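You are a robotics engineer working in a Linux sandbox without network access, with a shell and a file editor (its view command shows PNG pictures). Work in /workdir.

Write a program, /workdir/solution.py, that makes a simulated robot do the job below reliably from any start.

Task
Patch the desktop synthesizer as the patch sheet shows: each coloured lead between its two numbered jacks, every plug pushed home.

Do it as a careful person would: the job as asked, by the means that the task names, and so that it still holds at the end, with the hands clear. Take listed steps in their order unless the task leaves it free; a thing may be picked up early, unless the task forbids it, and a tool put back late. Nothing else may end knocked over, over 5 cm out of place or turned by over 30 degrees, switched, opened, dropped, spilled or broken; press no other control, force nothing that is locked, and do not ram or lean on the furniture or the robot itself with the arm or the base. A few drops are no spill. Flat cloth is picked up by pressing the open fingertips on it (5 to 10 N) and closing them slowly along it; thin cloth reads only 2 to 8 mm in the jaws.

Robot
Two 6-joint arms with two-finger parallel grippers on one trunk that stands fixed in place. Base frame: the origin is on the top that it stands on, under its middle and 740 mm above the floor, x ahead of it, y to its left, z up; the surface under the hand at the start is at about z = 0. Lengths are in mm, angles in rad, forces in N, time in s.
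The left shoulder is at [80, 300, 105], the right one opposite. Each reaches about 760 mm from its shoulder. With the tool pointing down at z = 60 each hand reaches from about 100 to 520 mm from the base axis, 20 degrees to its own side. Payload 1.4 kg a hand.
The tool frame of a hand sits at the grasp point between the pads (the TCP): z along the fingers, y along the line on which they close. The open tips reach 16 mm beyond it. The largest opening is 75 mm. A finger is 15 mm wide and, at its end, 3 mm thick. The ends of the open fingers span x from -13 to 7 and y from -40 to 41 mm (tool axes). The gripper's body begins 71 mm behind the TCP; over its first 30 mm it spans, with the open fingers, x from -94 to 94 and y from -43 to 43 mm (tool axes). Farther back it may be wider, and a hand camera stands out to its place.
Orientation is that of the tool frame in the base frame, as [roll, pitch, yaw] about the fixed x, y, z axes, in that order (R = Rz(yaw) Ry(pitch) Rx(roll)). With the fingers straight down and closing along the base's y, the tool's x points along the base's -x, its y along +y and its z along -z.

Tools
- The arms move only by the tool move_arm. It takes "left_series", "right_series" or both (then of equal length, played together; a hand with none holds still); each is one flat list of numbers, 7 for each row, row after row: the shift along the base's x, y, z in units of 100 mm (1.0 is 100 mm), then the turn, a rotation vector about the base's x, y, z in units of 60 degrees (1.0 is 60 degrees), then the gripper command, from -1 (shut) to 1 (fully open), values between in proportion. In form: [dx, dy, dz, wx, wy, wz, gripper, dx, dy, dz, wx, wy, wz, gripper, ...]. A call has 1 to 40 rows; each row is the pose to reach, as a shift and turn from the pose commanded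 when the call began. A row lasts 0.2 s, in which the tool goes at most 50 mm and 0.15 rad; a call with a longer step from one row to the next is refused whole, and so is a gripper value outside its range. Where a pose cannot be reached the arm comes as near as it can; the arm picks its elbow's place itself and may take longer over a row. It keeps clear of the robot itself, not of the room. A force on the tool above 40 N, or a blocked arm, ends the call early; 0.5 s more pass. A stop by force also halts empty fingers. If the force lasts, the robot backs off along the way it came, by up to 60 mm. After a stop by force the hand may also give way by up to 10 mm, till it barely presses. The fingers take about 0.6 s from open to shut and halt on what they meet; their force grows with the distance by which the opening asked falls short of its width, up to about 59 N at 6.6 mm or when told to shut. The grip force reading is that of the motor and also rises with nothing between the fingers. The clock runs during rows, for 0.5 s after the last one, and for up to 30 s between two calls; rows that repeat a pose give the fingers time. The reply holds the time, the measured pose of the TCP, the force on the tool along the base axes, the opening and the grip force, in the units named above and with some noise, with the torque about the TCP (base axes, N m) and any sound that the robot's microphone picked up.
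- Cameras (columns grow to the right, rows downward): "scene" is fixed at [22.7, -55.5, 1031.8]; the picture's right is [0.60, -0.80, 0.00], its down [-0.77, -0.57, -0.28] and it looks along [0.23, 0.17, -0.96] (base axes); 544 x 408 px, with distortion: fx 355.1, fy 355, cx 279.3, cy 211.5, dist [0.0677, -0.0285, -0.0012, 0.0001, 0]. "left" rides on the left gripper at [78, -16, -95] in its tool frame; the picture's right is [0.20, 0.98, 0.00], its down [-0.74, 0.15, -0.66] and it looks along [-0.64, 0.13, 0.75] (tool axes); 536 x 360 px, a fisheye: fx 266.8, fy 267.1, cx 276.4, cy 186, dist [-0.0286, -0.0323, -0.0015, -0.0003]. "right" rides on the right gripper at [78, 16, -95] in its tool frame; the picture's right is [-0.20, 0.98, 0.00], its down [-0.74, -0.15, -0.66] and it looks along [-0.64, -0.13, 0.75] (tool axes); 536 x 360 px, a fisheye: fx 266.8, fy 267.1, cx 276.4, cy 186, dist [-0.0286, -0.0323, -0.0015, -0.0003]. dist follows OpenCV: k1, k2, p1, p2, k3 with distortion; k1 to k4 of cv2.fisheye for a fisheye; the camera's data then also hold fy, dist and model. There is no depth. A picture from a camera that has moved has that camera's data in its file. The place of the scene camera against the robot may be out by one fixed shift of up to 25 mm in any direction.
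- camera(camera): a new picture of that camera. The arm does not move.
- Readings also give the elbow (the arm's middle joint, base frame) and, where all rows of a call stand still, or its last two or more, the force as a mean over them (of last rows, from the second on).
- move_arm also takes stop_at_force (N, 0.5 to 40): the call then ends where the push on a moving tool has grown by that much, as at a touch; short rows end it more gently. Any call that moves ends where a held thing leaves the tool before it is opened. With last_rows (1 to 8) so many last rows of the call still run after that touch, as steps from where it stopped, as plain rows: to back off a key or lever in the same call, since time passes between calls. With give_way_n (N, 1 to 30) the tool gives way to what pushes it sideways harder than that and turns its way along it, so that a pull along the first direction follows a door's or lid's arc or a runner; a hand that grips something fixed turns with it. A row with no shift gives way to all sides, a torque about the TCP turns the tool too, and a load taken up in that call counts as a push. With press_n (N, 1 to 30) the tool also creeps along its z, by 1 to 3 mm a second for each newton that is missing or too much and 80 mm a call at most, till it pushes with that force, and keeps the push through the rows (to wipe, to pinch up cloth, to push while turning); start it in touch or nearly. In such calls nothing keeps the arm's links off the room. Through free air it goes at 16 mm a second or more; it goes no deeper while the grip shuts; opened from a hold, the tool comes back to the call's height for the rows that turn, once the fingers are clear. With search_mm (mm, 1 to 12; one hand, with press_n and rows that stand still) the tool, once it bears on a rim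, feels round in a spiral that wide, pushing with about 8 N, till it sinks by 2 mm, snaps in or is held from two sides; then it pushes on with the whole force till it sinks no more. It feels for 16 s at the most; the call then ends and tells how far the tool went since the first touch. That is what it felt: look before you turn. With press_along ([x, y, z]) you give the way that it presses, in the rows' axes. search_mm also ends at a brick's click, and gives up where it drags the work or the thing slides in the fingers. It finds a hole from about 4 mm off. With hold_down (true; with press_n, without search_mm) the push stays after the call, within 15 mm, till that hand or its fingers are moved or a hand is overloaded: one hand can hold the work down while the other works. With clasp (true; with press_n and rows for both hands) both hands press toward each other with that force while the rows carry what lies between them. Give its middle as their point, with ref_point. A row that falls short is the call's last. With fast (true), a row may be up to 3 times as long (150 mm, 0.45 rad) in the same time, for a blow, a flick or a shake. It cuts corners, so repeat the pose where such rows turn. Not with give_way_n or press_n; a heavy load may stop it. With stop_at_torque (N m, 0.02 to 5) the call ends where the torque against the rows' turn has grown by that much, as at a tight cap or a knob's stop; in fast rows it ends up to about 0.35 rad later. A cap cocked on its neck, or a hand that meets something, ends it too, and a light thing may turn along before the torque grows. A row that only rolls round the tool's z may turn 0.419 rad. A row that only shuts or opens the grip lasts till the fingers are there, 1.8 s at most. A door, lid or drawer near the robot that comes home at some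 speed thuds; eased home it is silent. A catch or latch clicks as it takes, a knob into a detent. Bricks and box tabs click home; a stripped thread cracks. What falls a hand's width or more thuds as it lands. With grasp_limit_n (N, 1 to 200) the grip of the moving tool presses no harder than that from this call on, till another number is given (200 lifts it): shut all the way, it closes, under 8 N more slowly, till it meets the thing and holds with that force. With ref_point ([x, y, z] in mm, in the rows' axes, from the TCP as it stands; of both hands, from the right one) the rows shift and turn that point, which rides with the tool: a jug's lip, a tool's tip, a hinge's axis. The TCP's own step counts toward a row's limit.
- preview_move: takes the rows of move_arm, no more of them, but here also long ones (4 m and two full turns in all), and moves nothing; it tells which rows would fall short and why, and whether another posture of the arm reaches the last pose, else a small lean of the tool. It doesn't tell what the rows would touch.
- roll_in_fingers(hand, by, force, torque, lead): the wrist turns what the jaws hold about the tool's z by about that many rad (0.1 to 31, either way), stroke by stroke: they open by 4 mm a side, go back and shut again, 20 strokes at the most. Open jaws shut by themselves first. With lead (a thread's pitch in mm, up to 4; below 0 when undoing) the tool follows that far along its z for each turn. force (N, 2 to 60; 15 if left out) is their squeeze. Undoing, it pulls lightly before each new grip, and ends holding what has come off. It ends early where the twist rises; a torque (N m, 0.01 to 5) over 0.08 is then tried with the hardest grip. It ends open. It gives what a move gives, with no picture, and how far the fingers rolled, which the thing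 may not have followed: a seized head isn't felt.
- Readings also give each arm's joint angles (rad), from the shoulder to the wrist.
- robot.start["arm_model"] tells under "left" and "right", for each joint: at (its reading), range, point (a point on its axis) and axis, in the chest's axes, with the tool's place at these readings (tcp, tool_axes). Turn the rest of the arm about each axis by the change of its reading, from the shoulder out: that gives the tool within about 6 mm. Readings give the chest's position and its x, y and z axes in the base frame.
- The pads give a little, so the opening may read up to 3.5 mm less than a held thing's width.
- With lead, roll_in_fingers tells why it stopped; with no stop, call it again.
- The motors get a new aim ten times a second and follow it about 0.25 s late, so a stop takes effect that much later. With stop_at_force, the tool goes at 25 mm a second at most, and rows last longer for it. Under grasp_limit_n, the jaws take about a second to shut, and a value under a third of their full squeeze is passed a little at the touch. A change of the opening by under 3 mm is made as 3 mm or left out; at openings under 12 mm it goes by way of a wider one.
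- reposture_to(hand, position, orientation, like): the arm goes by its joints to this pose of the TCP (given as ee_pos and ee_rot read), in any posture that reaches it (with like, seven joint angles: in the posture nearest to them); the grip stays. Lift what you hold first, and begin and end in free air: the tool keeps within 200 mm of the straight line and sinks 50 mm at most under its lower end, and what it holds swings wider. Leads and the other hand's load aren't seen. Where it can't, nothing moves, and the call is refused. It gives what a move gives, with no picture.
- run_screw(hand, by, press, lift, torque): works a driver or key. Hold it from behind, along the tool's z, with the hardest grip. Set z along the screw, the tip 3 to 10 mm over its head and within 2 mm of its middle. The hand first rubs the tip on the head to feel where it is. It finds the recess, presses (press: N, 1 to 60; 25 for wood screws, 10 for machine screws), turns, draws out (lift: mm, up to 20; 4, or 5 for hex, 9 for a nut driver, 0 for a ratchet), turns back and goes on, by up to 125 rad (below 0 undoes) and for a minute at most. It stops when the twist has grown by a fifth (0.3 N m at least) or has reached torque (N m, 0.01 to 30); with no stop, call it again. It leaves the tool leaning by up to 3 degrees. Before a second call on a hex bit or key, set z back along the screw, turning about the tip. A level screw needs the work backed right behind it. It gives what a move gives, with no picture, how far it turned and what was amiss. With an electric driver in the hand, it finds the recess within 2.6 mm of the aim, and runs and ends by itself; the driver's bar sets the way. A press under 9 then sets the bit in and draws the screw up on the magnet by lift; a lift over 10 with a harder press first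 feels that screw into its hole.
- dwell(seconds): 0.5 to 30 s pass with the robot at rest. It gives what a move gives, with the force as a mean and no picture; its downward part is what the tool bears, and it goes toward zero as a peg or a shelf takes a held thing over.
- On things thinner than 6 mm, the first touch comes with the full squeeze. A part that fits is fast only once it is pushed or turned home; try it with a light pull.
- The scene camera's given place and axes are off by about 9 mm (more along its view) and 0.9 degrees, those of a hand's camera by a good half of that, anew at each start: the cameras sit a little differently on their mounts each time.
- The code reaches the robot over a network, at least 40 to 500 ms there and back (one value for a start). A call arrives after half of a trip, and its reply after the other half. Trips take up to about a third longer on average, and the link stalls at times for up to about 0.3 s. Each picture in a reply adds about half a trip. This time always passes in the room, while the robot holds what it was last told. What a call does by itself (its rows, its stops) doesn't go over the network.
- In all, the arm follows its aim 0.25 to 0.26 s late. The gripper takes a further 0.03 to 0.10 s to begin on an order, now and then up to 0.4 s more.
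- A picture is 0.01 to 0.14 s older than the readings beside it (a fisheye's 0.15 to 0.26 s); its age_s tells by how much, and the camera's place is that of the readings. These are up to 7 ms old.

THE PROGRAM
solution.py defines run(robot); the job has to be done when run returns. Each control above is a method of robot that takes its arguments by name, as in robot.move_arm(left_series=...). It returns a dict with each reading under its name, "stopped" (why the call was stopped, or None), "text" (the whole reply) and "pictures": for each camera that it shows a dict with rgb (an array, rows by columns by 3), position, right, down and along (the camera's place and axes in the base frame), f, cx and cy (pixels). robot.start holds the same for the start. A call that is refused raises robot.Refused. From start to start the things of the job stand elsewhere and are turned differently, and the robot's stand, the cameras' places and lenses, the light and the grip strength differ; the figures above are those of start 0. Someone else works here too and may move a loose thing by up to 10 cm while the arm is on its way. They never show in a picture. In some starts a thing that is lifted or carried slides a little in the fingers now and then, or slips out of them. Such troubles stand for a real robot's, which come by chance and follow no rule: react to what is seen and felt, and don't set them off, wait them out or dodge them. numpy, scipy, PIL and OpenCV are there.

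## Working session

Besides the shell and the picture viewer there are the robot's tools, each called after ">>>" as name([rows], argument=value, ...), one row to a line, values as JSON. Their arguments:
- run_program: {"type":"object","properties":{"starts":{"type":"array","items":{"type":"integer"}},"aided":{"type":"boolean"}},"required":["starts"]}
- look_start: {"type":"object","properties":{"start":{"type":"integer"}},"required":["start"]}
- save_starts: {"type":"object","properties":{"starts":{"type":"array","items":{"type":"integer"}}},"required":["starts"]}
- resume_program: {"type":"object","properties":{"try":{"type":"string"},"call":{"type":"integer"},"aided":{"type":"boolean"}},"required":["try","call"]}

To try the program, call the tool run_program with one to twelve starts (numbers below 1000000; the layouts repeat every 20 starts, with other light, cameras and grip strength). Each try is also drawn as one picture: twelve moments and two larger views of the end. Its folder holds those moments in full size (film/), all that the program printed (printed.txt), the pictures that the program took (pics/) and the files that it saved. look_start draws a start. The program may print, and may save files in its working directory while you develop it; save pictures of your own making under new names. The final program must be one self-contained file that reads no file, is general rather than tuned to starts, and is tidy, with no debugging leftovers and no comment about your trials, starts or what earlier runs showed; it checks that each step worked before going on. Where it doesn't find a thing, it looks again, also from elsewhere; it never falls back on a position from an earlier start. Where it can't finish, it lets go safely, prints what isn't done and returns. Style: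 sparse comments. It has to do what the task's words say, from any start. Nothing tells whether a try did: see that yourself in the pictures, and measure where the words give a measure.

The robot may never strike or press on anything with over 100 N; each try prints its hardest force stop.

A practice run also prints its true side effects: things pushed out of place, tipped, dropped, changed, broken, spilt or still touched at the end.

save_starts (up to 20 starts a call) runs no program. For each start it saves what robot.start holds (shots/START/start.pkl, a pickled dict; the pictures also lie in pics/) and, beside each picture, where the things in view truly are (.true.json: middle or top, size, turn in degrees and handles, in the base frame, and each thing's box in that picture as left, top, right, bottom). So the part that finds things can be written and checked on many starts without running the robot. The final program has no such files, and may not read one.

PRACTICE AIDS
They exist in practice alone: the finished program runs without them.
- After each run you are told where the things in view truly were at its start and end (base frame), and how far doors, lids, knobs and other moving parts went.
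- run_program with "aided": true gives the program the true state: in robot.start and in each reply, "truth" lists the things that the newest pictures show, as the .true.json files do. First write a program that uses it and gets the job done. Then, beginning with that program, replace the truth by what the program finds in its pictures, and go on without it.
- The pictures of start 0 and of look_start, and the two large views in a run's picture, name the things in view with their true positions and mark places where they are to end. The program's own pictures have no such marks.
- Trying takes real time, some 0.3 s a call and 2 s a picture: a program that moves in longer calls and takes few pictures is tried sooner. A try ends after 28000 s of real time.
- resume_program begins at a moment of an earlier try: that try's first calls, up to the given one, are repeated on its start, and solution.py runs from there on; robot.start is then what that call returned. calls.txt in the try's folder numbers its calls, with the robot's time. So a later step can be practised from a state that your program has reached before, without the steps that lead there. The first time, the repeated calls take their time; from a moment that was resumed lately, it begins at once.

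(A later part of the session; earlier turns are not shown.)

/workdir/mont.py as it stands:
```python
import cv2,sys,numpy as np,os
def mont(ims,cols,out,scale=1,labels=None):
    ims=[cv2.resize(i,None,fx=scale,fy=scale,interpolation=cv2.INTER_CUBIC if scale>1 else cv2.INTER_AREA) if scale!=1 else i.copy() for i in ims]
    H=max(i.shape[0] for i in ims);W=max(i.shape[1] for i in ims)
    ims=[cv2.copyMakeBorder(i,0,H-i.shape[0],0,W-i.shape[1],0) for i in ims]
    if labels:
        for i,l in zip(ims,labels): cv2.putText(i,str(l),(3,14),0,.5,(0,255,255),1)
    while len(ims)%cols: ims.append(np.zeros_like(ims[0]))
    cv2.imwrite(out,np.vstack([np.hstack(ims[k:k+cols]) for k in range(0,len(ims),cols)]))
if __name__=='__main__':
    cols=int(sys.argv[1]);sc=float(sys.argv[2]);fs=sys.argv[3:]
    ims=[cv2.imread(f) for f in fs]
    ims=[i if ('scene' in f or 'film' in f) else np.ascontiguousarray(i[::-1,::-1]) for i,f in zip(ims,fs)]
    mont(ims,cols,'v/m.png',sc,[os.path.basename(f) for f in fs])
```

View /workdir/v/m.png

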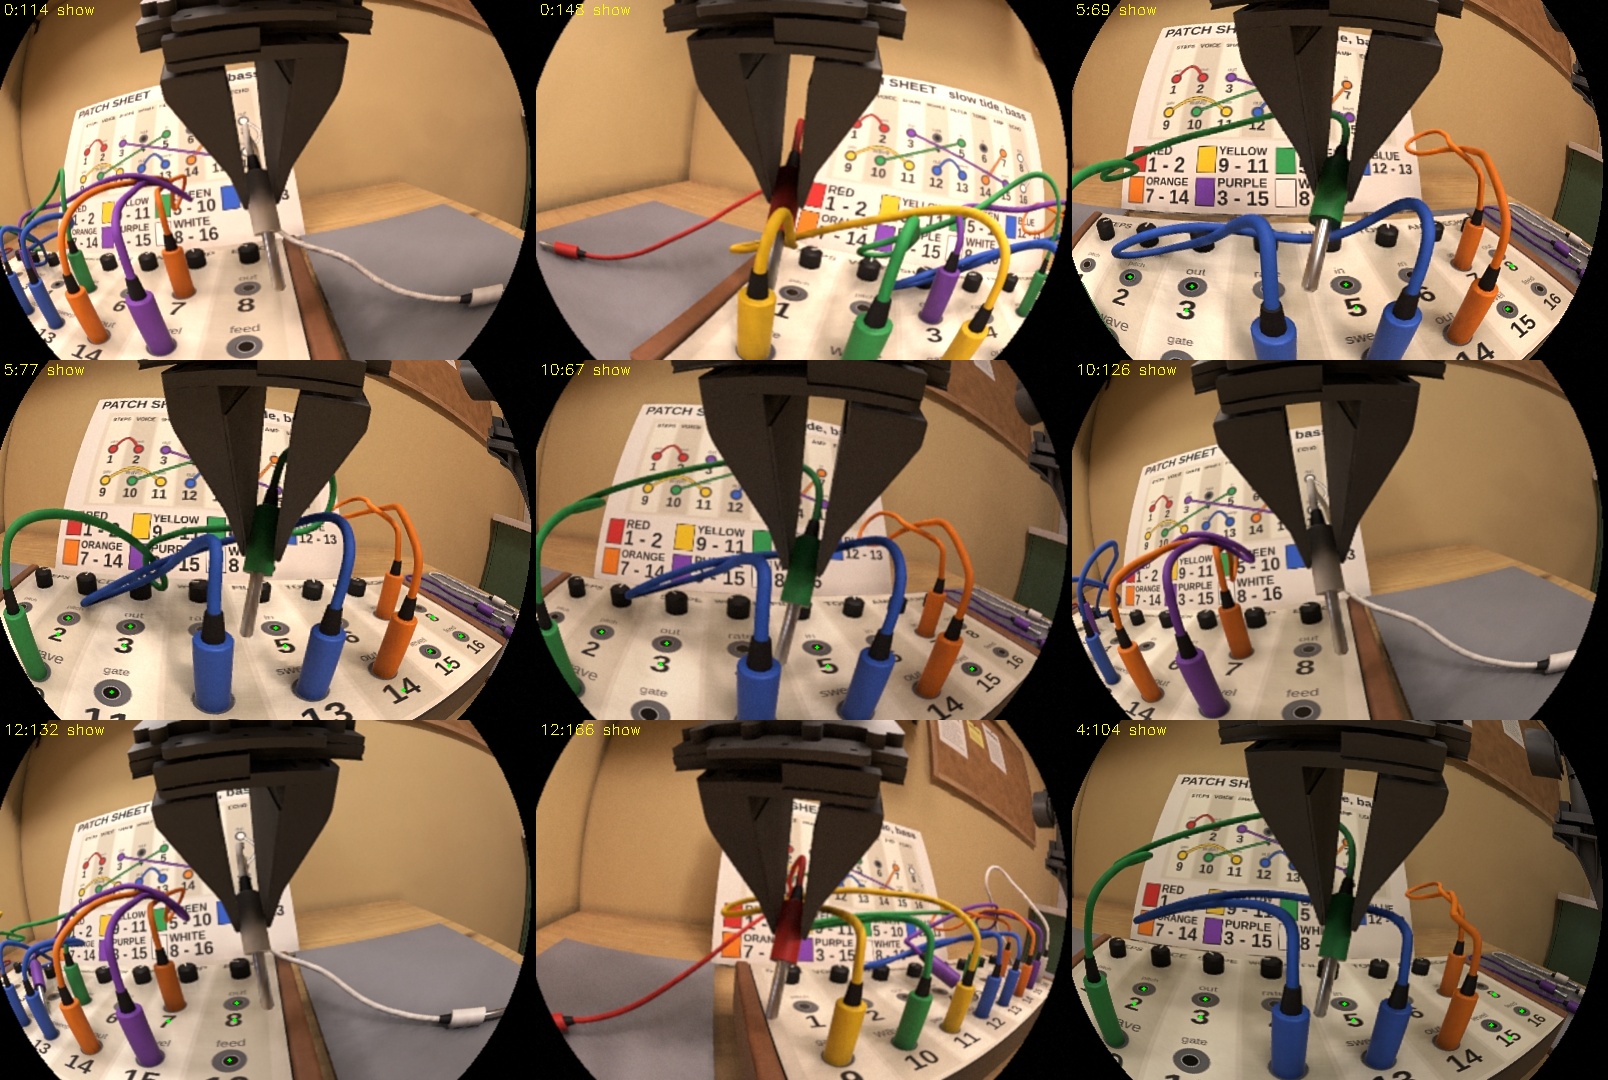

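```bash
cd /workdir; python pk.py 018 6 1.25 crop=160,100,380,350 4:112-116,122 4:128-133 8:76-83,85-88 | tail -1; sed -n '/pic 112 /,/pic 118 /p' runs/018_start4/log.txt | cut -c1-170 | head -50
```

```text
[683.1]    pic 112 l show
[683.1]    track 9 9 [-1.   1.6  4. ] [-0.2  0.5 -0.1] 0.04 agree 6
[683.1]    held slant 64.48 side -0.49 reach 17.00 grip [-0.6 -0.1 10.2] trust 0.97
[686.4]    mv l [354.2  89.  100.8] lag [ 0.1  0.8 -0.5 -2.   0.3  0. ] F [-0.2  0.5  3. ] w 12.90 stops so far: 1, the hardest at 40 N
[686.4]    pic 113 l hover
[686.4]    track 5 5 [ 0.7 -0.2 -0.1] [-0.3  0.5  0.1] 0.04 agree 4
[686.4]    held slant 64.52 side -0.81 reach 18.32 grip [-0.4 -0.1  9.7] trust 0.99
[688.4]    mv l [358.9  89.1 102.6] lag [ 0.2  0.2 -0.3 -2.9  0.6 -0.2] F [ 1.7 -1.5  2.3] w 12.90 stops so far: 1, the hardest at 40 N
[689.4]    mv l [359.4  87.9 103.1] lag [-0.1  0.2 -0.3 -2.7  0.3 -0.2] F [-0.9 -0.1  0.5] w 12.90 stops so far: 1, the hardest at 40 N
[690.5]    mv l [359.8  87.7 103.3] lag [-0.   0.2 -0.3 -2.8  0.5 -0.2] F [-0.7  1.3  1.3] w 12.90 stops so far: 1, the hardest at 40 N
[691.5]    mv l [359.8  87.7 103.3] lag [-0.   0.2 -0.3 -2.8  0.5 -0.2] F [-1.1 -0.7  1.4] w 12.90 stops so far: 1, the hardest at 40 N
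[692.5]    mv l [359.8  87.7 103.3] lag [-0.   0.2 -0.3 -2.8  0.5 -0.2] F [-0.2  0.3  1.8] w 12.90 stops so far: 1, the hardest at 40 N
[693.5]    mv l [359.4  88.  102.6] lag [-0.   0.2 -0.5 -2.8  0.5 -0.2] F [-1.3  0.8  1.1] w 12.60 stops so far: 1, the hardest at 40 N
[693.5]    miss [ 6.7 -4.1] 5
[695.4]    mv l [358.8  89.2 100.4] lag [ 0.1  2.1 -0.3 -0.7 -0.1 -0.1] F [-5.   2.7  4.7] w 12.60 stops so far: 1, the hardest at 40 N
[695.4]    touch [-7.2  5.6  2.7] [-5.   2.7  4.7]
[698.6]    mv l [357.2  88.7 100. ] lag [-0.1  1.8  1.4  6.  -1.1 -0.2] F [1.6 0.  5.5] w 12.60 stops so far: 1, the hardest at 40 N
[698.6]    pic 114 l land
[698.6]    track 5 5 [-1.3  1.4 -0.5] [ 0.1  0.6 -0.1] 0.06 agree 2
[698.6] landed green 5 [-7.7  4.   3.1] across [-1.2  1.9 -2.2] 2.79
[701.8]    mv l [358.9  87.9 102.8] lag [-0.3  0.5 -0.3 -1.6 -0.1 -0.2] F [-1.5  0.   1.8] w 12.60 stops so far: 1, the hardest at 40 N
[701.8]    pic 115 l hover
[701.8]    track 5 5 [ 1.6 -0.5  1. ] [-0.3  0.6  0.4] 0.04 agree 4
[701.8]    held slant 65.30 side -0.47 reach 17.21 grip [ 0.1 -0.3  8.8] trust 1.00
[704.0]    mv l [359.4  87.6 103.2] lag [-0.2  0.2 -0.3 -2.5  0.4 -0.2] F [ 0.6 -0.7  2.6] w 12.60 stops so far: 1, the hardest at 40 N
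[705.1]    mv l [359.8  88.5 102. ] lag [ 0.1  0.2 -0.6 -2.2  0.6 -0.2] F [-2.3  0.8 -0.8] w 12.60 stops so far: 1, the hardest at 40 N
[706.1]    mv l [360.3  89.1 102. ] lag [ 0.1  0.2 -0.3 -2.7  0.6 -0.2] F [-2.3  0.9  1.3] w 12.60 stops so far: 1, the hardest at 40 N
[707.2]    mv l [359.9  88.  101.7] lag [-0.2  0.2 -0.5 -2.4 -0.1 -0.3] F [-0.6 -0.3  1. ] w 12.60 stops so far: 1, the hardest at 40 N
[708.2]    mv l [360.1  88.3 101.7] lag [ 0.1  0.2 -0.3 -2.7  0.7 -0.2] F [-0.9  0.8 -0.2] w 12.60 stops so far: 1, the hardest at 40 N
[709.2]    mv l [360.1  88.3 101.7] lag [-0.   0.2 -0.3 -2.7  0.6 -0.2] F [-1.3  0.8  0.8] w 12.60 stops so far: 1, the hardest at 40 N
[709.2]    miss [ 5.2 -3.4] 5
[711.1]    mv l [359.8  88.5 101. ] lag [-0.   1.9 -0.2 -1.  -0.  -0.2] F [-5.1  3.   4.6] w 12.60 stops so far: 1, the hardest at 40 N
[711.1]    touch [-5.   3.5  2.9] [-5.1  3.   4.6]
[714.3]    mv l [358.4  88.4 100.5] lag [-0.   1.9  1.3  5.9 -1.  -0.1] F [ 1.9 -0.9  5.9] w 12.60 stops so far: 1, the hardest at 40 N
[714.3]    pic 116 l land
[714.3]    track 5 5 [-1.8  0.3 -0.7] [-0.   0.6 -0.4] 0.06 agree 2
[714.3] landed green 5 [-4.7  3.5  3.2] across [ 0.1  2.  -0.6] 1.94
[717.4]    mv l [358.5  88.6 101.6] lag [-0.1  0.5 -0.5 -1.7 -0.   0.2] F [ 0.3 -0.9  1.9] w 12.60 stops so far: 1, the hardest at 40 N
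[717.4]    pic 117 l hover
[717.4]    track 5 5 [1.5 0.  0.5] [-0.3  0.5  0.3] 0.06 agree 4
[717.4]    held slant 64.87 side -0.07 reach 17.53 grip [ 0.1 -0.3  8.7] trust 1.00
[719.7]    mv l [360.1  89.9 102.1] lag [-0.   0.2 -0.3 -2.8  0.5 -0.2] F [ 0.4 -1.3  2.3] w 12.60 stops so far: 1, the hardest at 40 N
[720.8]    mv l [360.5  89.6 102.3] lag [-0.   0.2 -0.3 -2.7  0.5 -0.2] F [-2.  -0.1  0.8] w 12.60 stops so far: 1, the hardest at 40 N
[721.8]    mv l [360.5  89.6 102.3] lag [-0.   0.2 -0.3 -2.7  0.5 -0.2] F [-2.2 -0.1  0.4] w 12.60 stops so far: 1, the hardest at 40 N
[722.9]    mv l [360.5  89.6 102.3] lag [-0.   0.2 -0.3 -2.7  0.5 -0.2] F [-1.6 -0.7  0.6] w 12.60 stops so far: 1, the hardest at 40 N
[723.9]    mv l [360.5  89.6 102.3] lag [-0.   0.2 -0.3 -2.7  0.5 -0.2] F [-1.  -0.7  0.9] w 12.60 stops so far: 1, the hardest at 40 N
[724.9]    mv l [360.5  89.6 102.3] lag [-0.   0.2 -0.3 -2.7  0.5 -0.2] F [-0.6  0.   0.9] w 12.60 stops so far: 1, the hardest at 40 N
[724.9]    miss [ 5.1 -3.8] 5
[726.8]    mv l [359.5  89.4 100.3] lag [-0.1  2.  -0.4 -0.9 -0.  -0.2] F [-3.1  2.3  4.8] w 12.60 stops so far: 1, the hardest at 40 N
[726.8]    touch [-5.1  4.6  2.1] [-3.1  2.3  4.8]
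```

View /workdir/v/m.png

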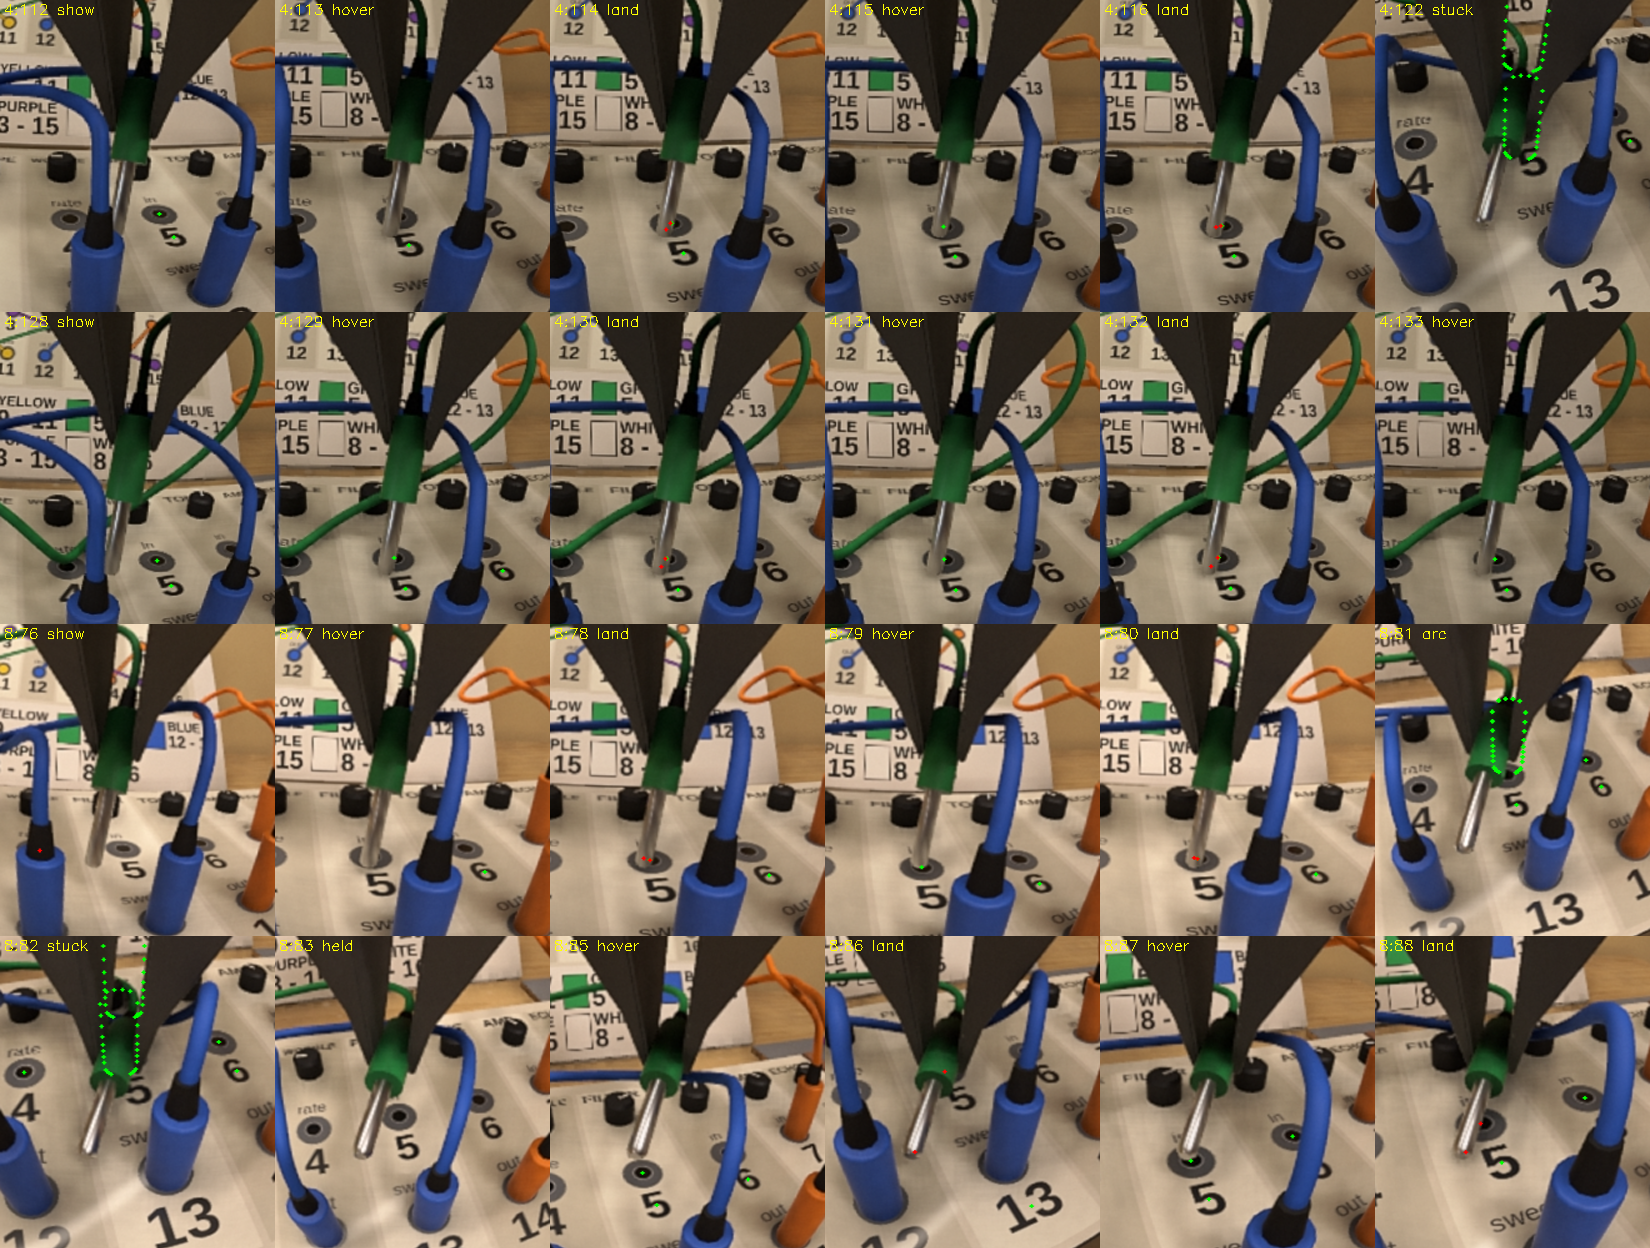

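```bash
cd /workdir && ls && wc -l p1_core.py p2_vision.py p3_job.py && cat p1_core.py
```

```text
__pycache__
a1.py
a2.py
a3.py
a4.py
a5.py
a6.py
build.py
dbg.py
fp.py
kin.py
lib.py
m1.py
m2.py
m3.py
mont.py
off.py
old_p2_017.py
old_p3_013.py
old_p3_014.py
old_p3_017.py
p1_core.py
p2_vision.py
p3_job.py
pics
pk.py
runs
s3.py
sc.py
sets.pkl
sh.py
shots
show.py
solution.py
src.py
start0
t1.py
v
x1.py
x2.py
z.py
  319 p1_core.py
  396 p2_vision.py
  626 p3_job.py
 1341 total
"""Patch the synthesizer as its patch sheet shows.

Each plug is found with a hand camera and picked off the mat.  Its tip is steered into the mouth of its jack
by sight, the hand swings it upright there in a light grip and pushes it home.  Millimetres and radians.
"""
import copy

import cv2
import numpy as np
from scipy import ndimage
from scipy.optimize import least_squares
from scipy.spatial.transform import Rotation
import sys; sys.path.insert(0, '/workdir'); import dbg  #D

DEG = np.pi / 180
UP = np.array([0.0, 0.0, 1.0])

# The synthesizer, in a frame on its panel midway between the jacks.
PANEL_HEIGHT, MAT = 50.0, -42.0
JACKS = {1 + 8 * row + col: np.array([27 - 54 * row, 42.0 * (3.5 - col), 0.0]) for row in (0, 1) for col in range(8)}
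FRONT, BACK, CHEEK = -66.0, 104.0, 188.0

# A plug, along its axis from the barrel's front face.
PIN, PIN_RADIUS, BARREL, BARREL_RADIUS = 29.5, 3.05, 32.0, 6.8

HUES = {'red': 0, 'orange': 23, 'yellow': 46, 'green': 139, 'blue': 224, 'purple': 270}

PAD = np.array([-0.5, 0.0, 10.0])
FINGERTIPS = np.array([[4.0, -39.3, 16.0], [4.0, 39.3, 16.0]])
JOINTS = [0, 1, 3, 4, 5, 6]
JOINT_PLAY = np.array([0.3, 0.65, 0.55, 0.35, 0.45, 0.37]) * DEG
JOINT_STIFFNESS = np.array([80.0, 80.0, 80.0, 10.0, 10.0, 10.0]) * 1000


class Setback(Exception):
    """A step did not work out."""


def turn(vector):
    return Rotation.from_rotvec(vector).as_matrix()


def turn_vector(matrix):
    return Rotation.from_matrix(matrix).as_rotvec()


def frame(rotation, origin):
    pose = np.eye(4)
    pose[:3, :3], pose[:3, 3] = rotation, origin
    return pose


def nudge(six):
    return frame(turn(six[3:6]), six[:3])


def shifted(pose, by):
    return frame(pose[:3, :3], pose[:3, 3] + by)


def into(pose, points):
    """Points given in the frame `pose`, in the frame that it stands in."""
    return np.asarray(points, float) @ pose[:3, :3].T + pose[:3, 3]


def out_of(pose, points):
    return (np.asarray(points, float) - pose[:3, 3]) @ pose[:3, :3]


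def unit(vectors):
    return vectors / np.maximum(np.linalg.norm(vectors, axis=-1, keepdims=True), 1e-9)


def heading(vector):
    return np.arctan2(vector[1], vector[0])


def level(yaw):
    return np.array([np.cos(yaw), np.sin(yaw), 0.0])


def pointing(yaw, tilt):
    """Fingers down, then swung by `tilt` towards the heading `yaw`; the camera trails behind."""
    return turn([0, 0, yaw]) @ turn([0, -tilt, 0]) @ np.diag([-1.0, 1.0, -1.0])


class Chain:
    """Kinematics of one arm."""

    def __init__(self, start, side):
        model, chest = start['arm_model'][side], np.array(start['chest position'])
        self.at = np.array(model['at'])[JOINTS]
        self.low, self.high = np.array(model['range'])[JOINTS].T
        self.points = np.array(model['point'])[JOINTS] + chest
        self.axes = unit(np.array(model['axis'])[JOINTS])
        self.tool = frame(turn(turn_vector(np.array(model['tool_axes']).T)), np.array(model['tcp']) + chest)

    def _links(self, q):
        pose, points, axes = np.eye(4), [], []
        for point, axis, rotation in zip(self.points, self.axes, turn(self.axes * (q - self.at)[:, None])):
            points.append(into(pose, point))
            axes.append(pose[:3, :3] @ axis)
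            pose = pose @ frame(rotation, point - rotation @ point)
        return pose @ self.tool, np.array(points), np.array(axes)

    def pose(self, q):
        return self._links(q)[0]

    def jacobian(self, q, point):
        _, points, axes = self._links(q)
        return np.vstack([np.cross(axes, point - points).T, axes.T])

    def solve(self, goal, q):
        """Joint angles for a pose, and by how much they miss it."""
        weight = np.array([1, 1, 1, 200, 200, 200])
        for _ in range(40):
            pose, points, axes = self._links(q)
            error = weight * np.r_[goal[:3, 3] - pose[:3, 3], turn_vector(goal[:3, :3] @ pose[:3, :3].T)]
            if np.linalg.norm(error) < 0.03:
                break
            jac = weight[:, None] * np.vstack([np.cross(axes, pose[:3, 3] - points).T, axes.T])
            step = np.linalg.solve(jac.T @ jac + 30 * np.eye(6), jac.T @ error)
            q = np.clip(q + step * min(1, 0.5 / np.abs(step).max()), self.low, self.high)
        return q, np.linalg.norm(error)


class Arm:
    """Moves one arm in calibrated coordinates and makes up for the play that friction gives its joints."""

    def __init__(self, robot, side, readings):
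        self.robot, self.side, self.readings = robot, side, readings
        self.outward = 1 if side == 'left' else -1
        self.chain = Chain(robot.start, side)
        self.offsets, self.mount, self.given_mount = np.zeros(6), None, None
        self.panel, self.white = None, np.ones(3)
        self.sag, self.play = np.zeros(6), JOINT_PLAY.copy()
        self.aim, self.aim_known = self.q, False
        self.opening, self.snapped = 75.0, False

    @property
    def q(self):
        return np.array(self.readings[self.side + '_joint angles'])[JOINTS]

    @property
    def pose(self):
        return self.pose_at(self.q)

    @property
    def width(self):
        return self.readings[self.side + '_grip_width']

    @property
    def force(self):
        return np.array(self.readings[self.side + '_contact_force'])

    def pose_at(self, q):
        return self.chain.pose(q + self.offsets)

    def bearing(self, point):
        return heading(point - self.chain.points[0])

    def seed(self, goal):
        return np.r_[self.bearing(goal[:3, 3]), 0.4, 1.4, 1.2, 1.57, 0]

    def solve(self, goal, margin=2.5 * DEG):
        """Joint readings that put the tool at `goal`, or None."""
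        q, miss = self.chain.solve(goal, self.seed(goal))
        q = q - self.offsets
        inside = np.all(q > self.chain.low + margin) and np.all(q < self.chain.high - margin)
        return q if miss < 0.5 and inside else None

    def nearest(self, goal, seed):
        q, miss = self.chain.solve(goal, seed + self.offsets)
        if miss > 25:
            raise Setback('out of reach')
        q = q - self.offsets
        return np.clip(q, self.chain.low + 0.5 * DEG, self.chain.high - 0.5 * DEG)

    def _rows(self, aims):
        base, rows = self.chain.pose(self.aim), []
        for aim in aims:
            pose = self.chain.pose(aim)
            rows += [*(pose[:3, 3] - base[:3, 3]) / 100, *turn_vector(pose[:3, :3] @ base[:3, :3].T) / (60 * DEG),
                     self.opening / 37.5 - 1]
        return {self.side + '_series': [float(value) for value in rows]}

    def _steps(self, start, end, length, angle):
        """Joint angles from `start` to `end`, in steps no longer than given."""
        count = 1
        while True:
            path = np.linspace(start, end, count + 1)
            poses = np.array([self.chain.pose(q) for q in path])
            moves = np.linalg.norm(np.diff(poses[:, :3, 3], axis=0), axis=1)
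            turns = Rotation.from_matrix(poses[1:, :3, :3] @ poses[:-1, :3, :3].transpose(0, 2, 1)).magnitude()
            excess = max(moves.max() / length, turns.max() / angle)
            if excess <= 1:
                return list(path[1:])
            count = max(count + 1, int(count * excess))

    def command(self, aims, **options):
        """Send joint aims as they are.  Returns whether the arm took all of them."""
        rows = []
        for aim in aims:
            aim = np.clip(aim, self.chain.low + 0.1 * DEG, self.chain.high - 0.1 * DEG)
            rows += self._steps(rows[-1] if rows else self.aim, aim, 47, 0.145)
        for first in range(0, len(rows), 40):
            part = rows[first:first + 40]
            reply = self.robot.move_arm(**self._rows(part), **options)
            self.readings.update(reply)
            self.aim = part[-1]
            self.snapped |= 'snap' in reply['text']
            dbg.move(self, reply)  #D
            if reply['stopped'] or 'out of reach' in reply['text']:
                self.aim, self.aim_known = self.q, False
                return False
        return True

    def anchor(self):
        """Make the commanded pose known again by commanding the present one outright."""
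        pose = self.chain.pose(self.q)
        aim = self.q
        try:
            reply = self.robot.reposture_to(hand=self.side, position=pose[:3, 3].tolist(),
                                            orientation=Rotation.from_matrix(pose[:3, :3]).as_euler('xyz').tolist(),
                                            like=self.readings[self.side + '_joint angles'])
        except self.robot.Refused as why:
            dbg.log('anchor refused', why)  #D
            return
        self.readings.update(reply)
        self.aim, self.aim_known = aim, True
        dbg.move(self, reply)  #D

    def follow(self, path, free=True, hold=1, loads=None):
        """Take the joints along `path`; each aim leads by the joint's play in the way that it turns.

        `loads` gives for each step a point and the force that the soft joints are wound up to exert there.
        """
        start = last = self.q
        way, aims = np.zeros(6), []
        for index, q in enumerate(path):
            moving = np.abs(q - last) > 0.06 * DEG
            way = np.where(moving, np.sign(q - last), way)
            last = np.where(moving, q, last)
            aims.append(q + self.sag + way * self.play)
            if loads is not None:
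                point, force = loads[index]
                aims[-1] += force @ self.chain.jacobian(q + self.offsets, point)[:3] / JOINT_STIFFNESS
        done = self.command(aims + aims[-1:] * hold)
        if done and free and self.aim_known:
            moved = (way != 0) & (np.abs(self.q - start) > 0.2 * DEG)
            surprise = np.clip(path[-1] - self.q, -0.6 * DEG, 0.6 * DEG) * moved
            self.sag += 0.25 * surprise
            self.play = np.clip(self.play + 0.08 * way * surprise, 0.6 * JOINT_PLAY, 1.6 * JOINT_PLAY)
        return done

    def route(self, goals, pace=35.0, straight=False):
        """A joint path through the poses `goals` that starts and ends gently."""
        path = [self.q]
        for goal in goals:
            if straight:
                start = self.pose_at(path[-1])
                shift, swing = goal[:3, 3] - start[:3, 3], turn_vector(goal[:3, :3] @ start[:3, :3].T)
                count = int(max(np.linalg.norm(shift) / 15, np.linalg.norm(swing) / 0.1)) + 1
                for part in np.linspace(0, 1, count + 1)[1:]:
                    pose = frame(turn(part * swing) @ start[:3, :3], start[:3, 3] + part * shift)
                    path.append(self.nearest(pose, path[-1]))
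            else:
                path += self._steps(path[-1], self.nearest(goal, self.seed(goal)), 15, 0.1)
        poses = np.array([self.pose_at(q) for q in path])
        if poses[:, 2, 3].min() < min(pose[2, 3] for pose in [poses[0], *goals]) - 20:
            raise Setback('the way there dips too low')
        moves = np.linalg.norm(np.diff(poses[:, :3, 3], axis=0), axis=1) / pace
        turns = Rotation.from_matrix(poses[1:, :3, :3] @ poses[:-1, :3, :3].transpose(0, 2, 1)).magnitude() / 0.125
        clock = np.r_[0, np.cumsum(np.maximum(moves, turns) + 1e-6)]
        speeds = np.ones(int(clock[-1] + 1.9) + 1)
        speeds[0], speeds[-2:] = 0.5, speeds[-2:] * [0.6, 0.25]
        times = clock[-1] * np.cumsum(speeds) / speeds.sum()
        return list(np.array([np.interp(times, clock, joint) for joint in np.array(path).T]).T)

    def move(self, *goals, pace=35.0, straight=False, free=True):
        if free and not self.aim_known:
            self.anchor()
        return self.follow(self.route(goals, pace, straight), free)

    def go(self, *goals, **options):
        if not self.move(*goals, **options):
            raise Setback('the arm was stopped on its way')

    def raised(self, pose, by):
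        """`pose` lifted, with the fingers swung forward as far as the wrist needs for that."""
        across = np.cross(level(self.bearing(pose[:3, 3])), UP)
        for lean in np.arange(0, 60, 5) * DEG:
            goal = frame(turn(lean * across) @ pose[:3, :3], pose[:3, 3] + by * UP)
            if self.solve(goal) is not None:
                return goal
        return pose

    def rise(self, height):
        """Straight up, if the tool is lower than this."""
        if self.pose[2, 3] < height:
            self.move(self.raised(self.pose, height - self.pose[2, 3]), straight=True, pace=25, free=False)

    def grip(self, opening, rows=3, **options):
        self.opening = opening
        self.command([self.aim] * rows, **options)

    def look(self, tag=''):
        reply = self.robot.camera(camera=self.side)
        picture = reply['pictures'][self.side]
        self.snapped |= 'snap' in reply.get('text', '')
        if self.mount is None:
            axes = np.array([picture['right'], picture['down'], picture['along']]).T
            self.mount = np.linalg.inv(self.chain.pose(self.q)) @ frame(turn(turn_vector(axes)), picture['position'])
            self.given_mount = self.mount
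        view = View(picture, self.q, self.pose @ self.mount, self.white)
        dbg.picture(self, view, picture, tag, reply)  #D
        return view
```

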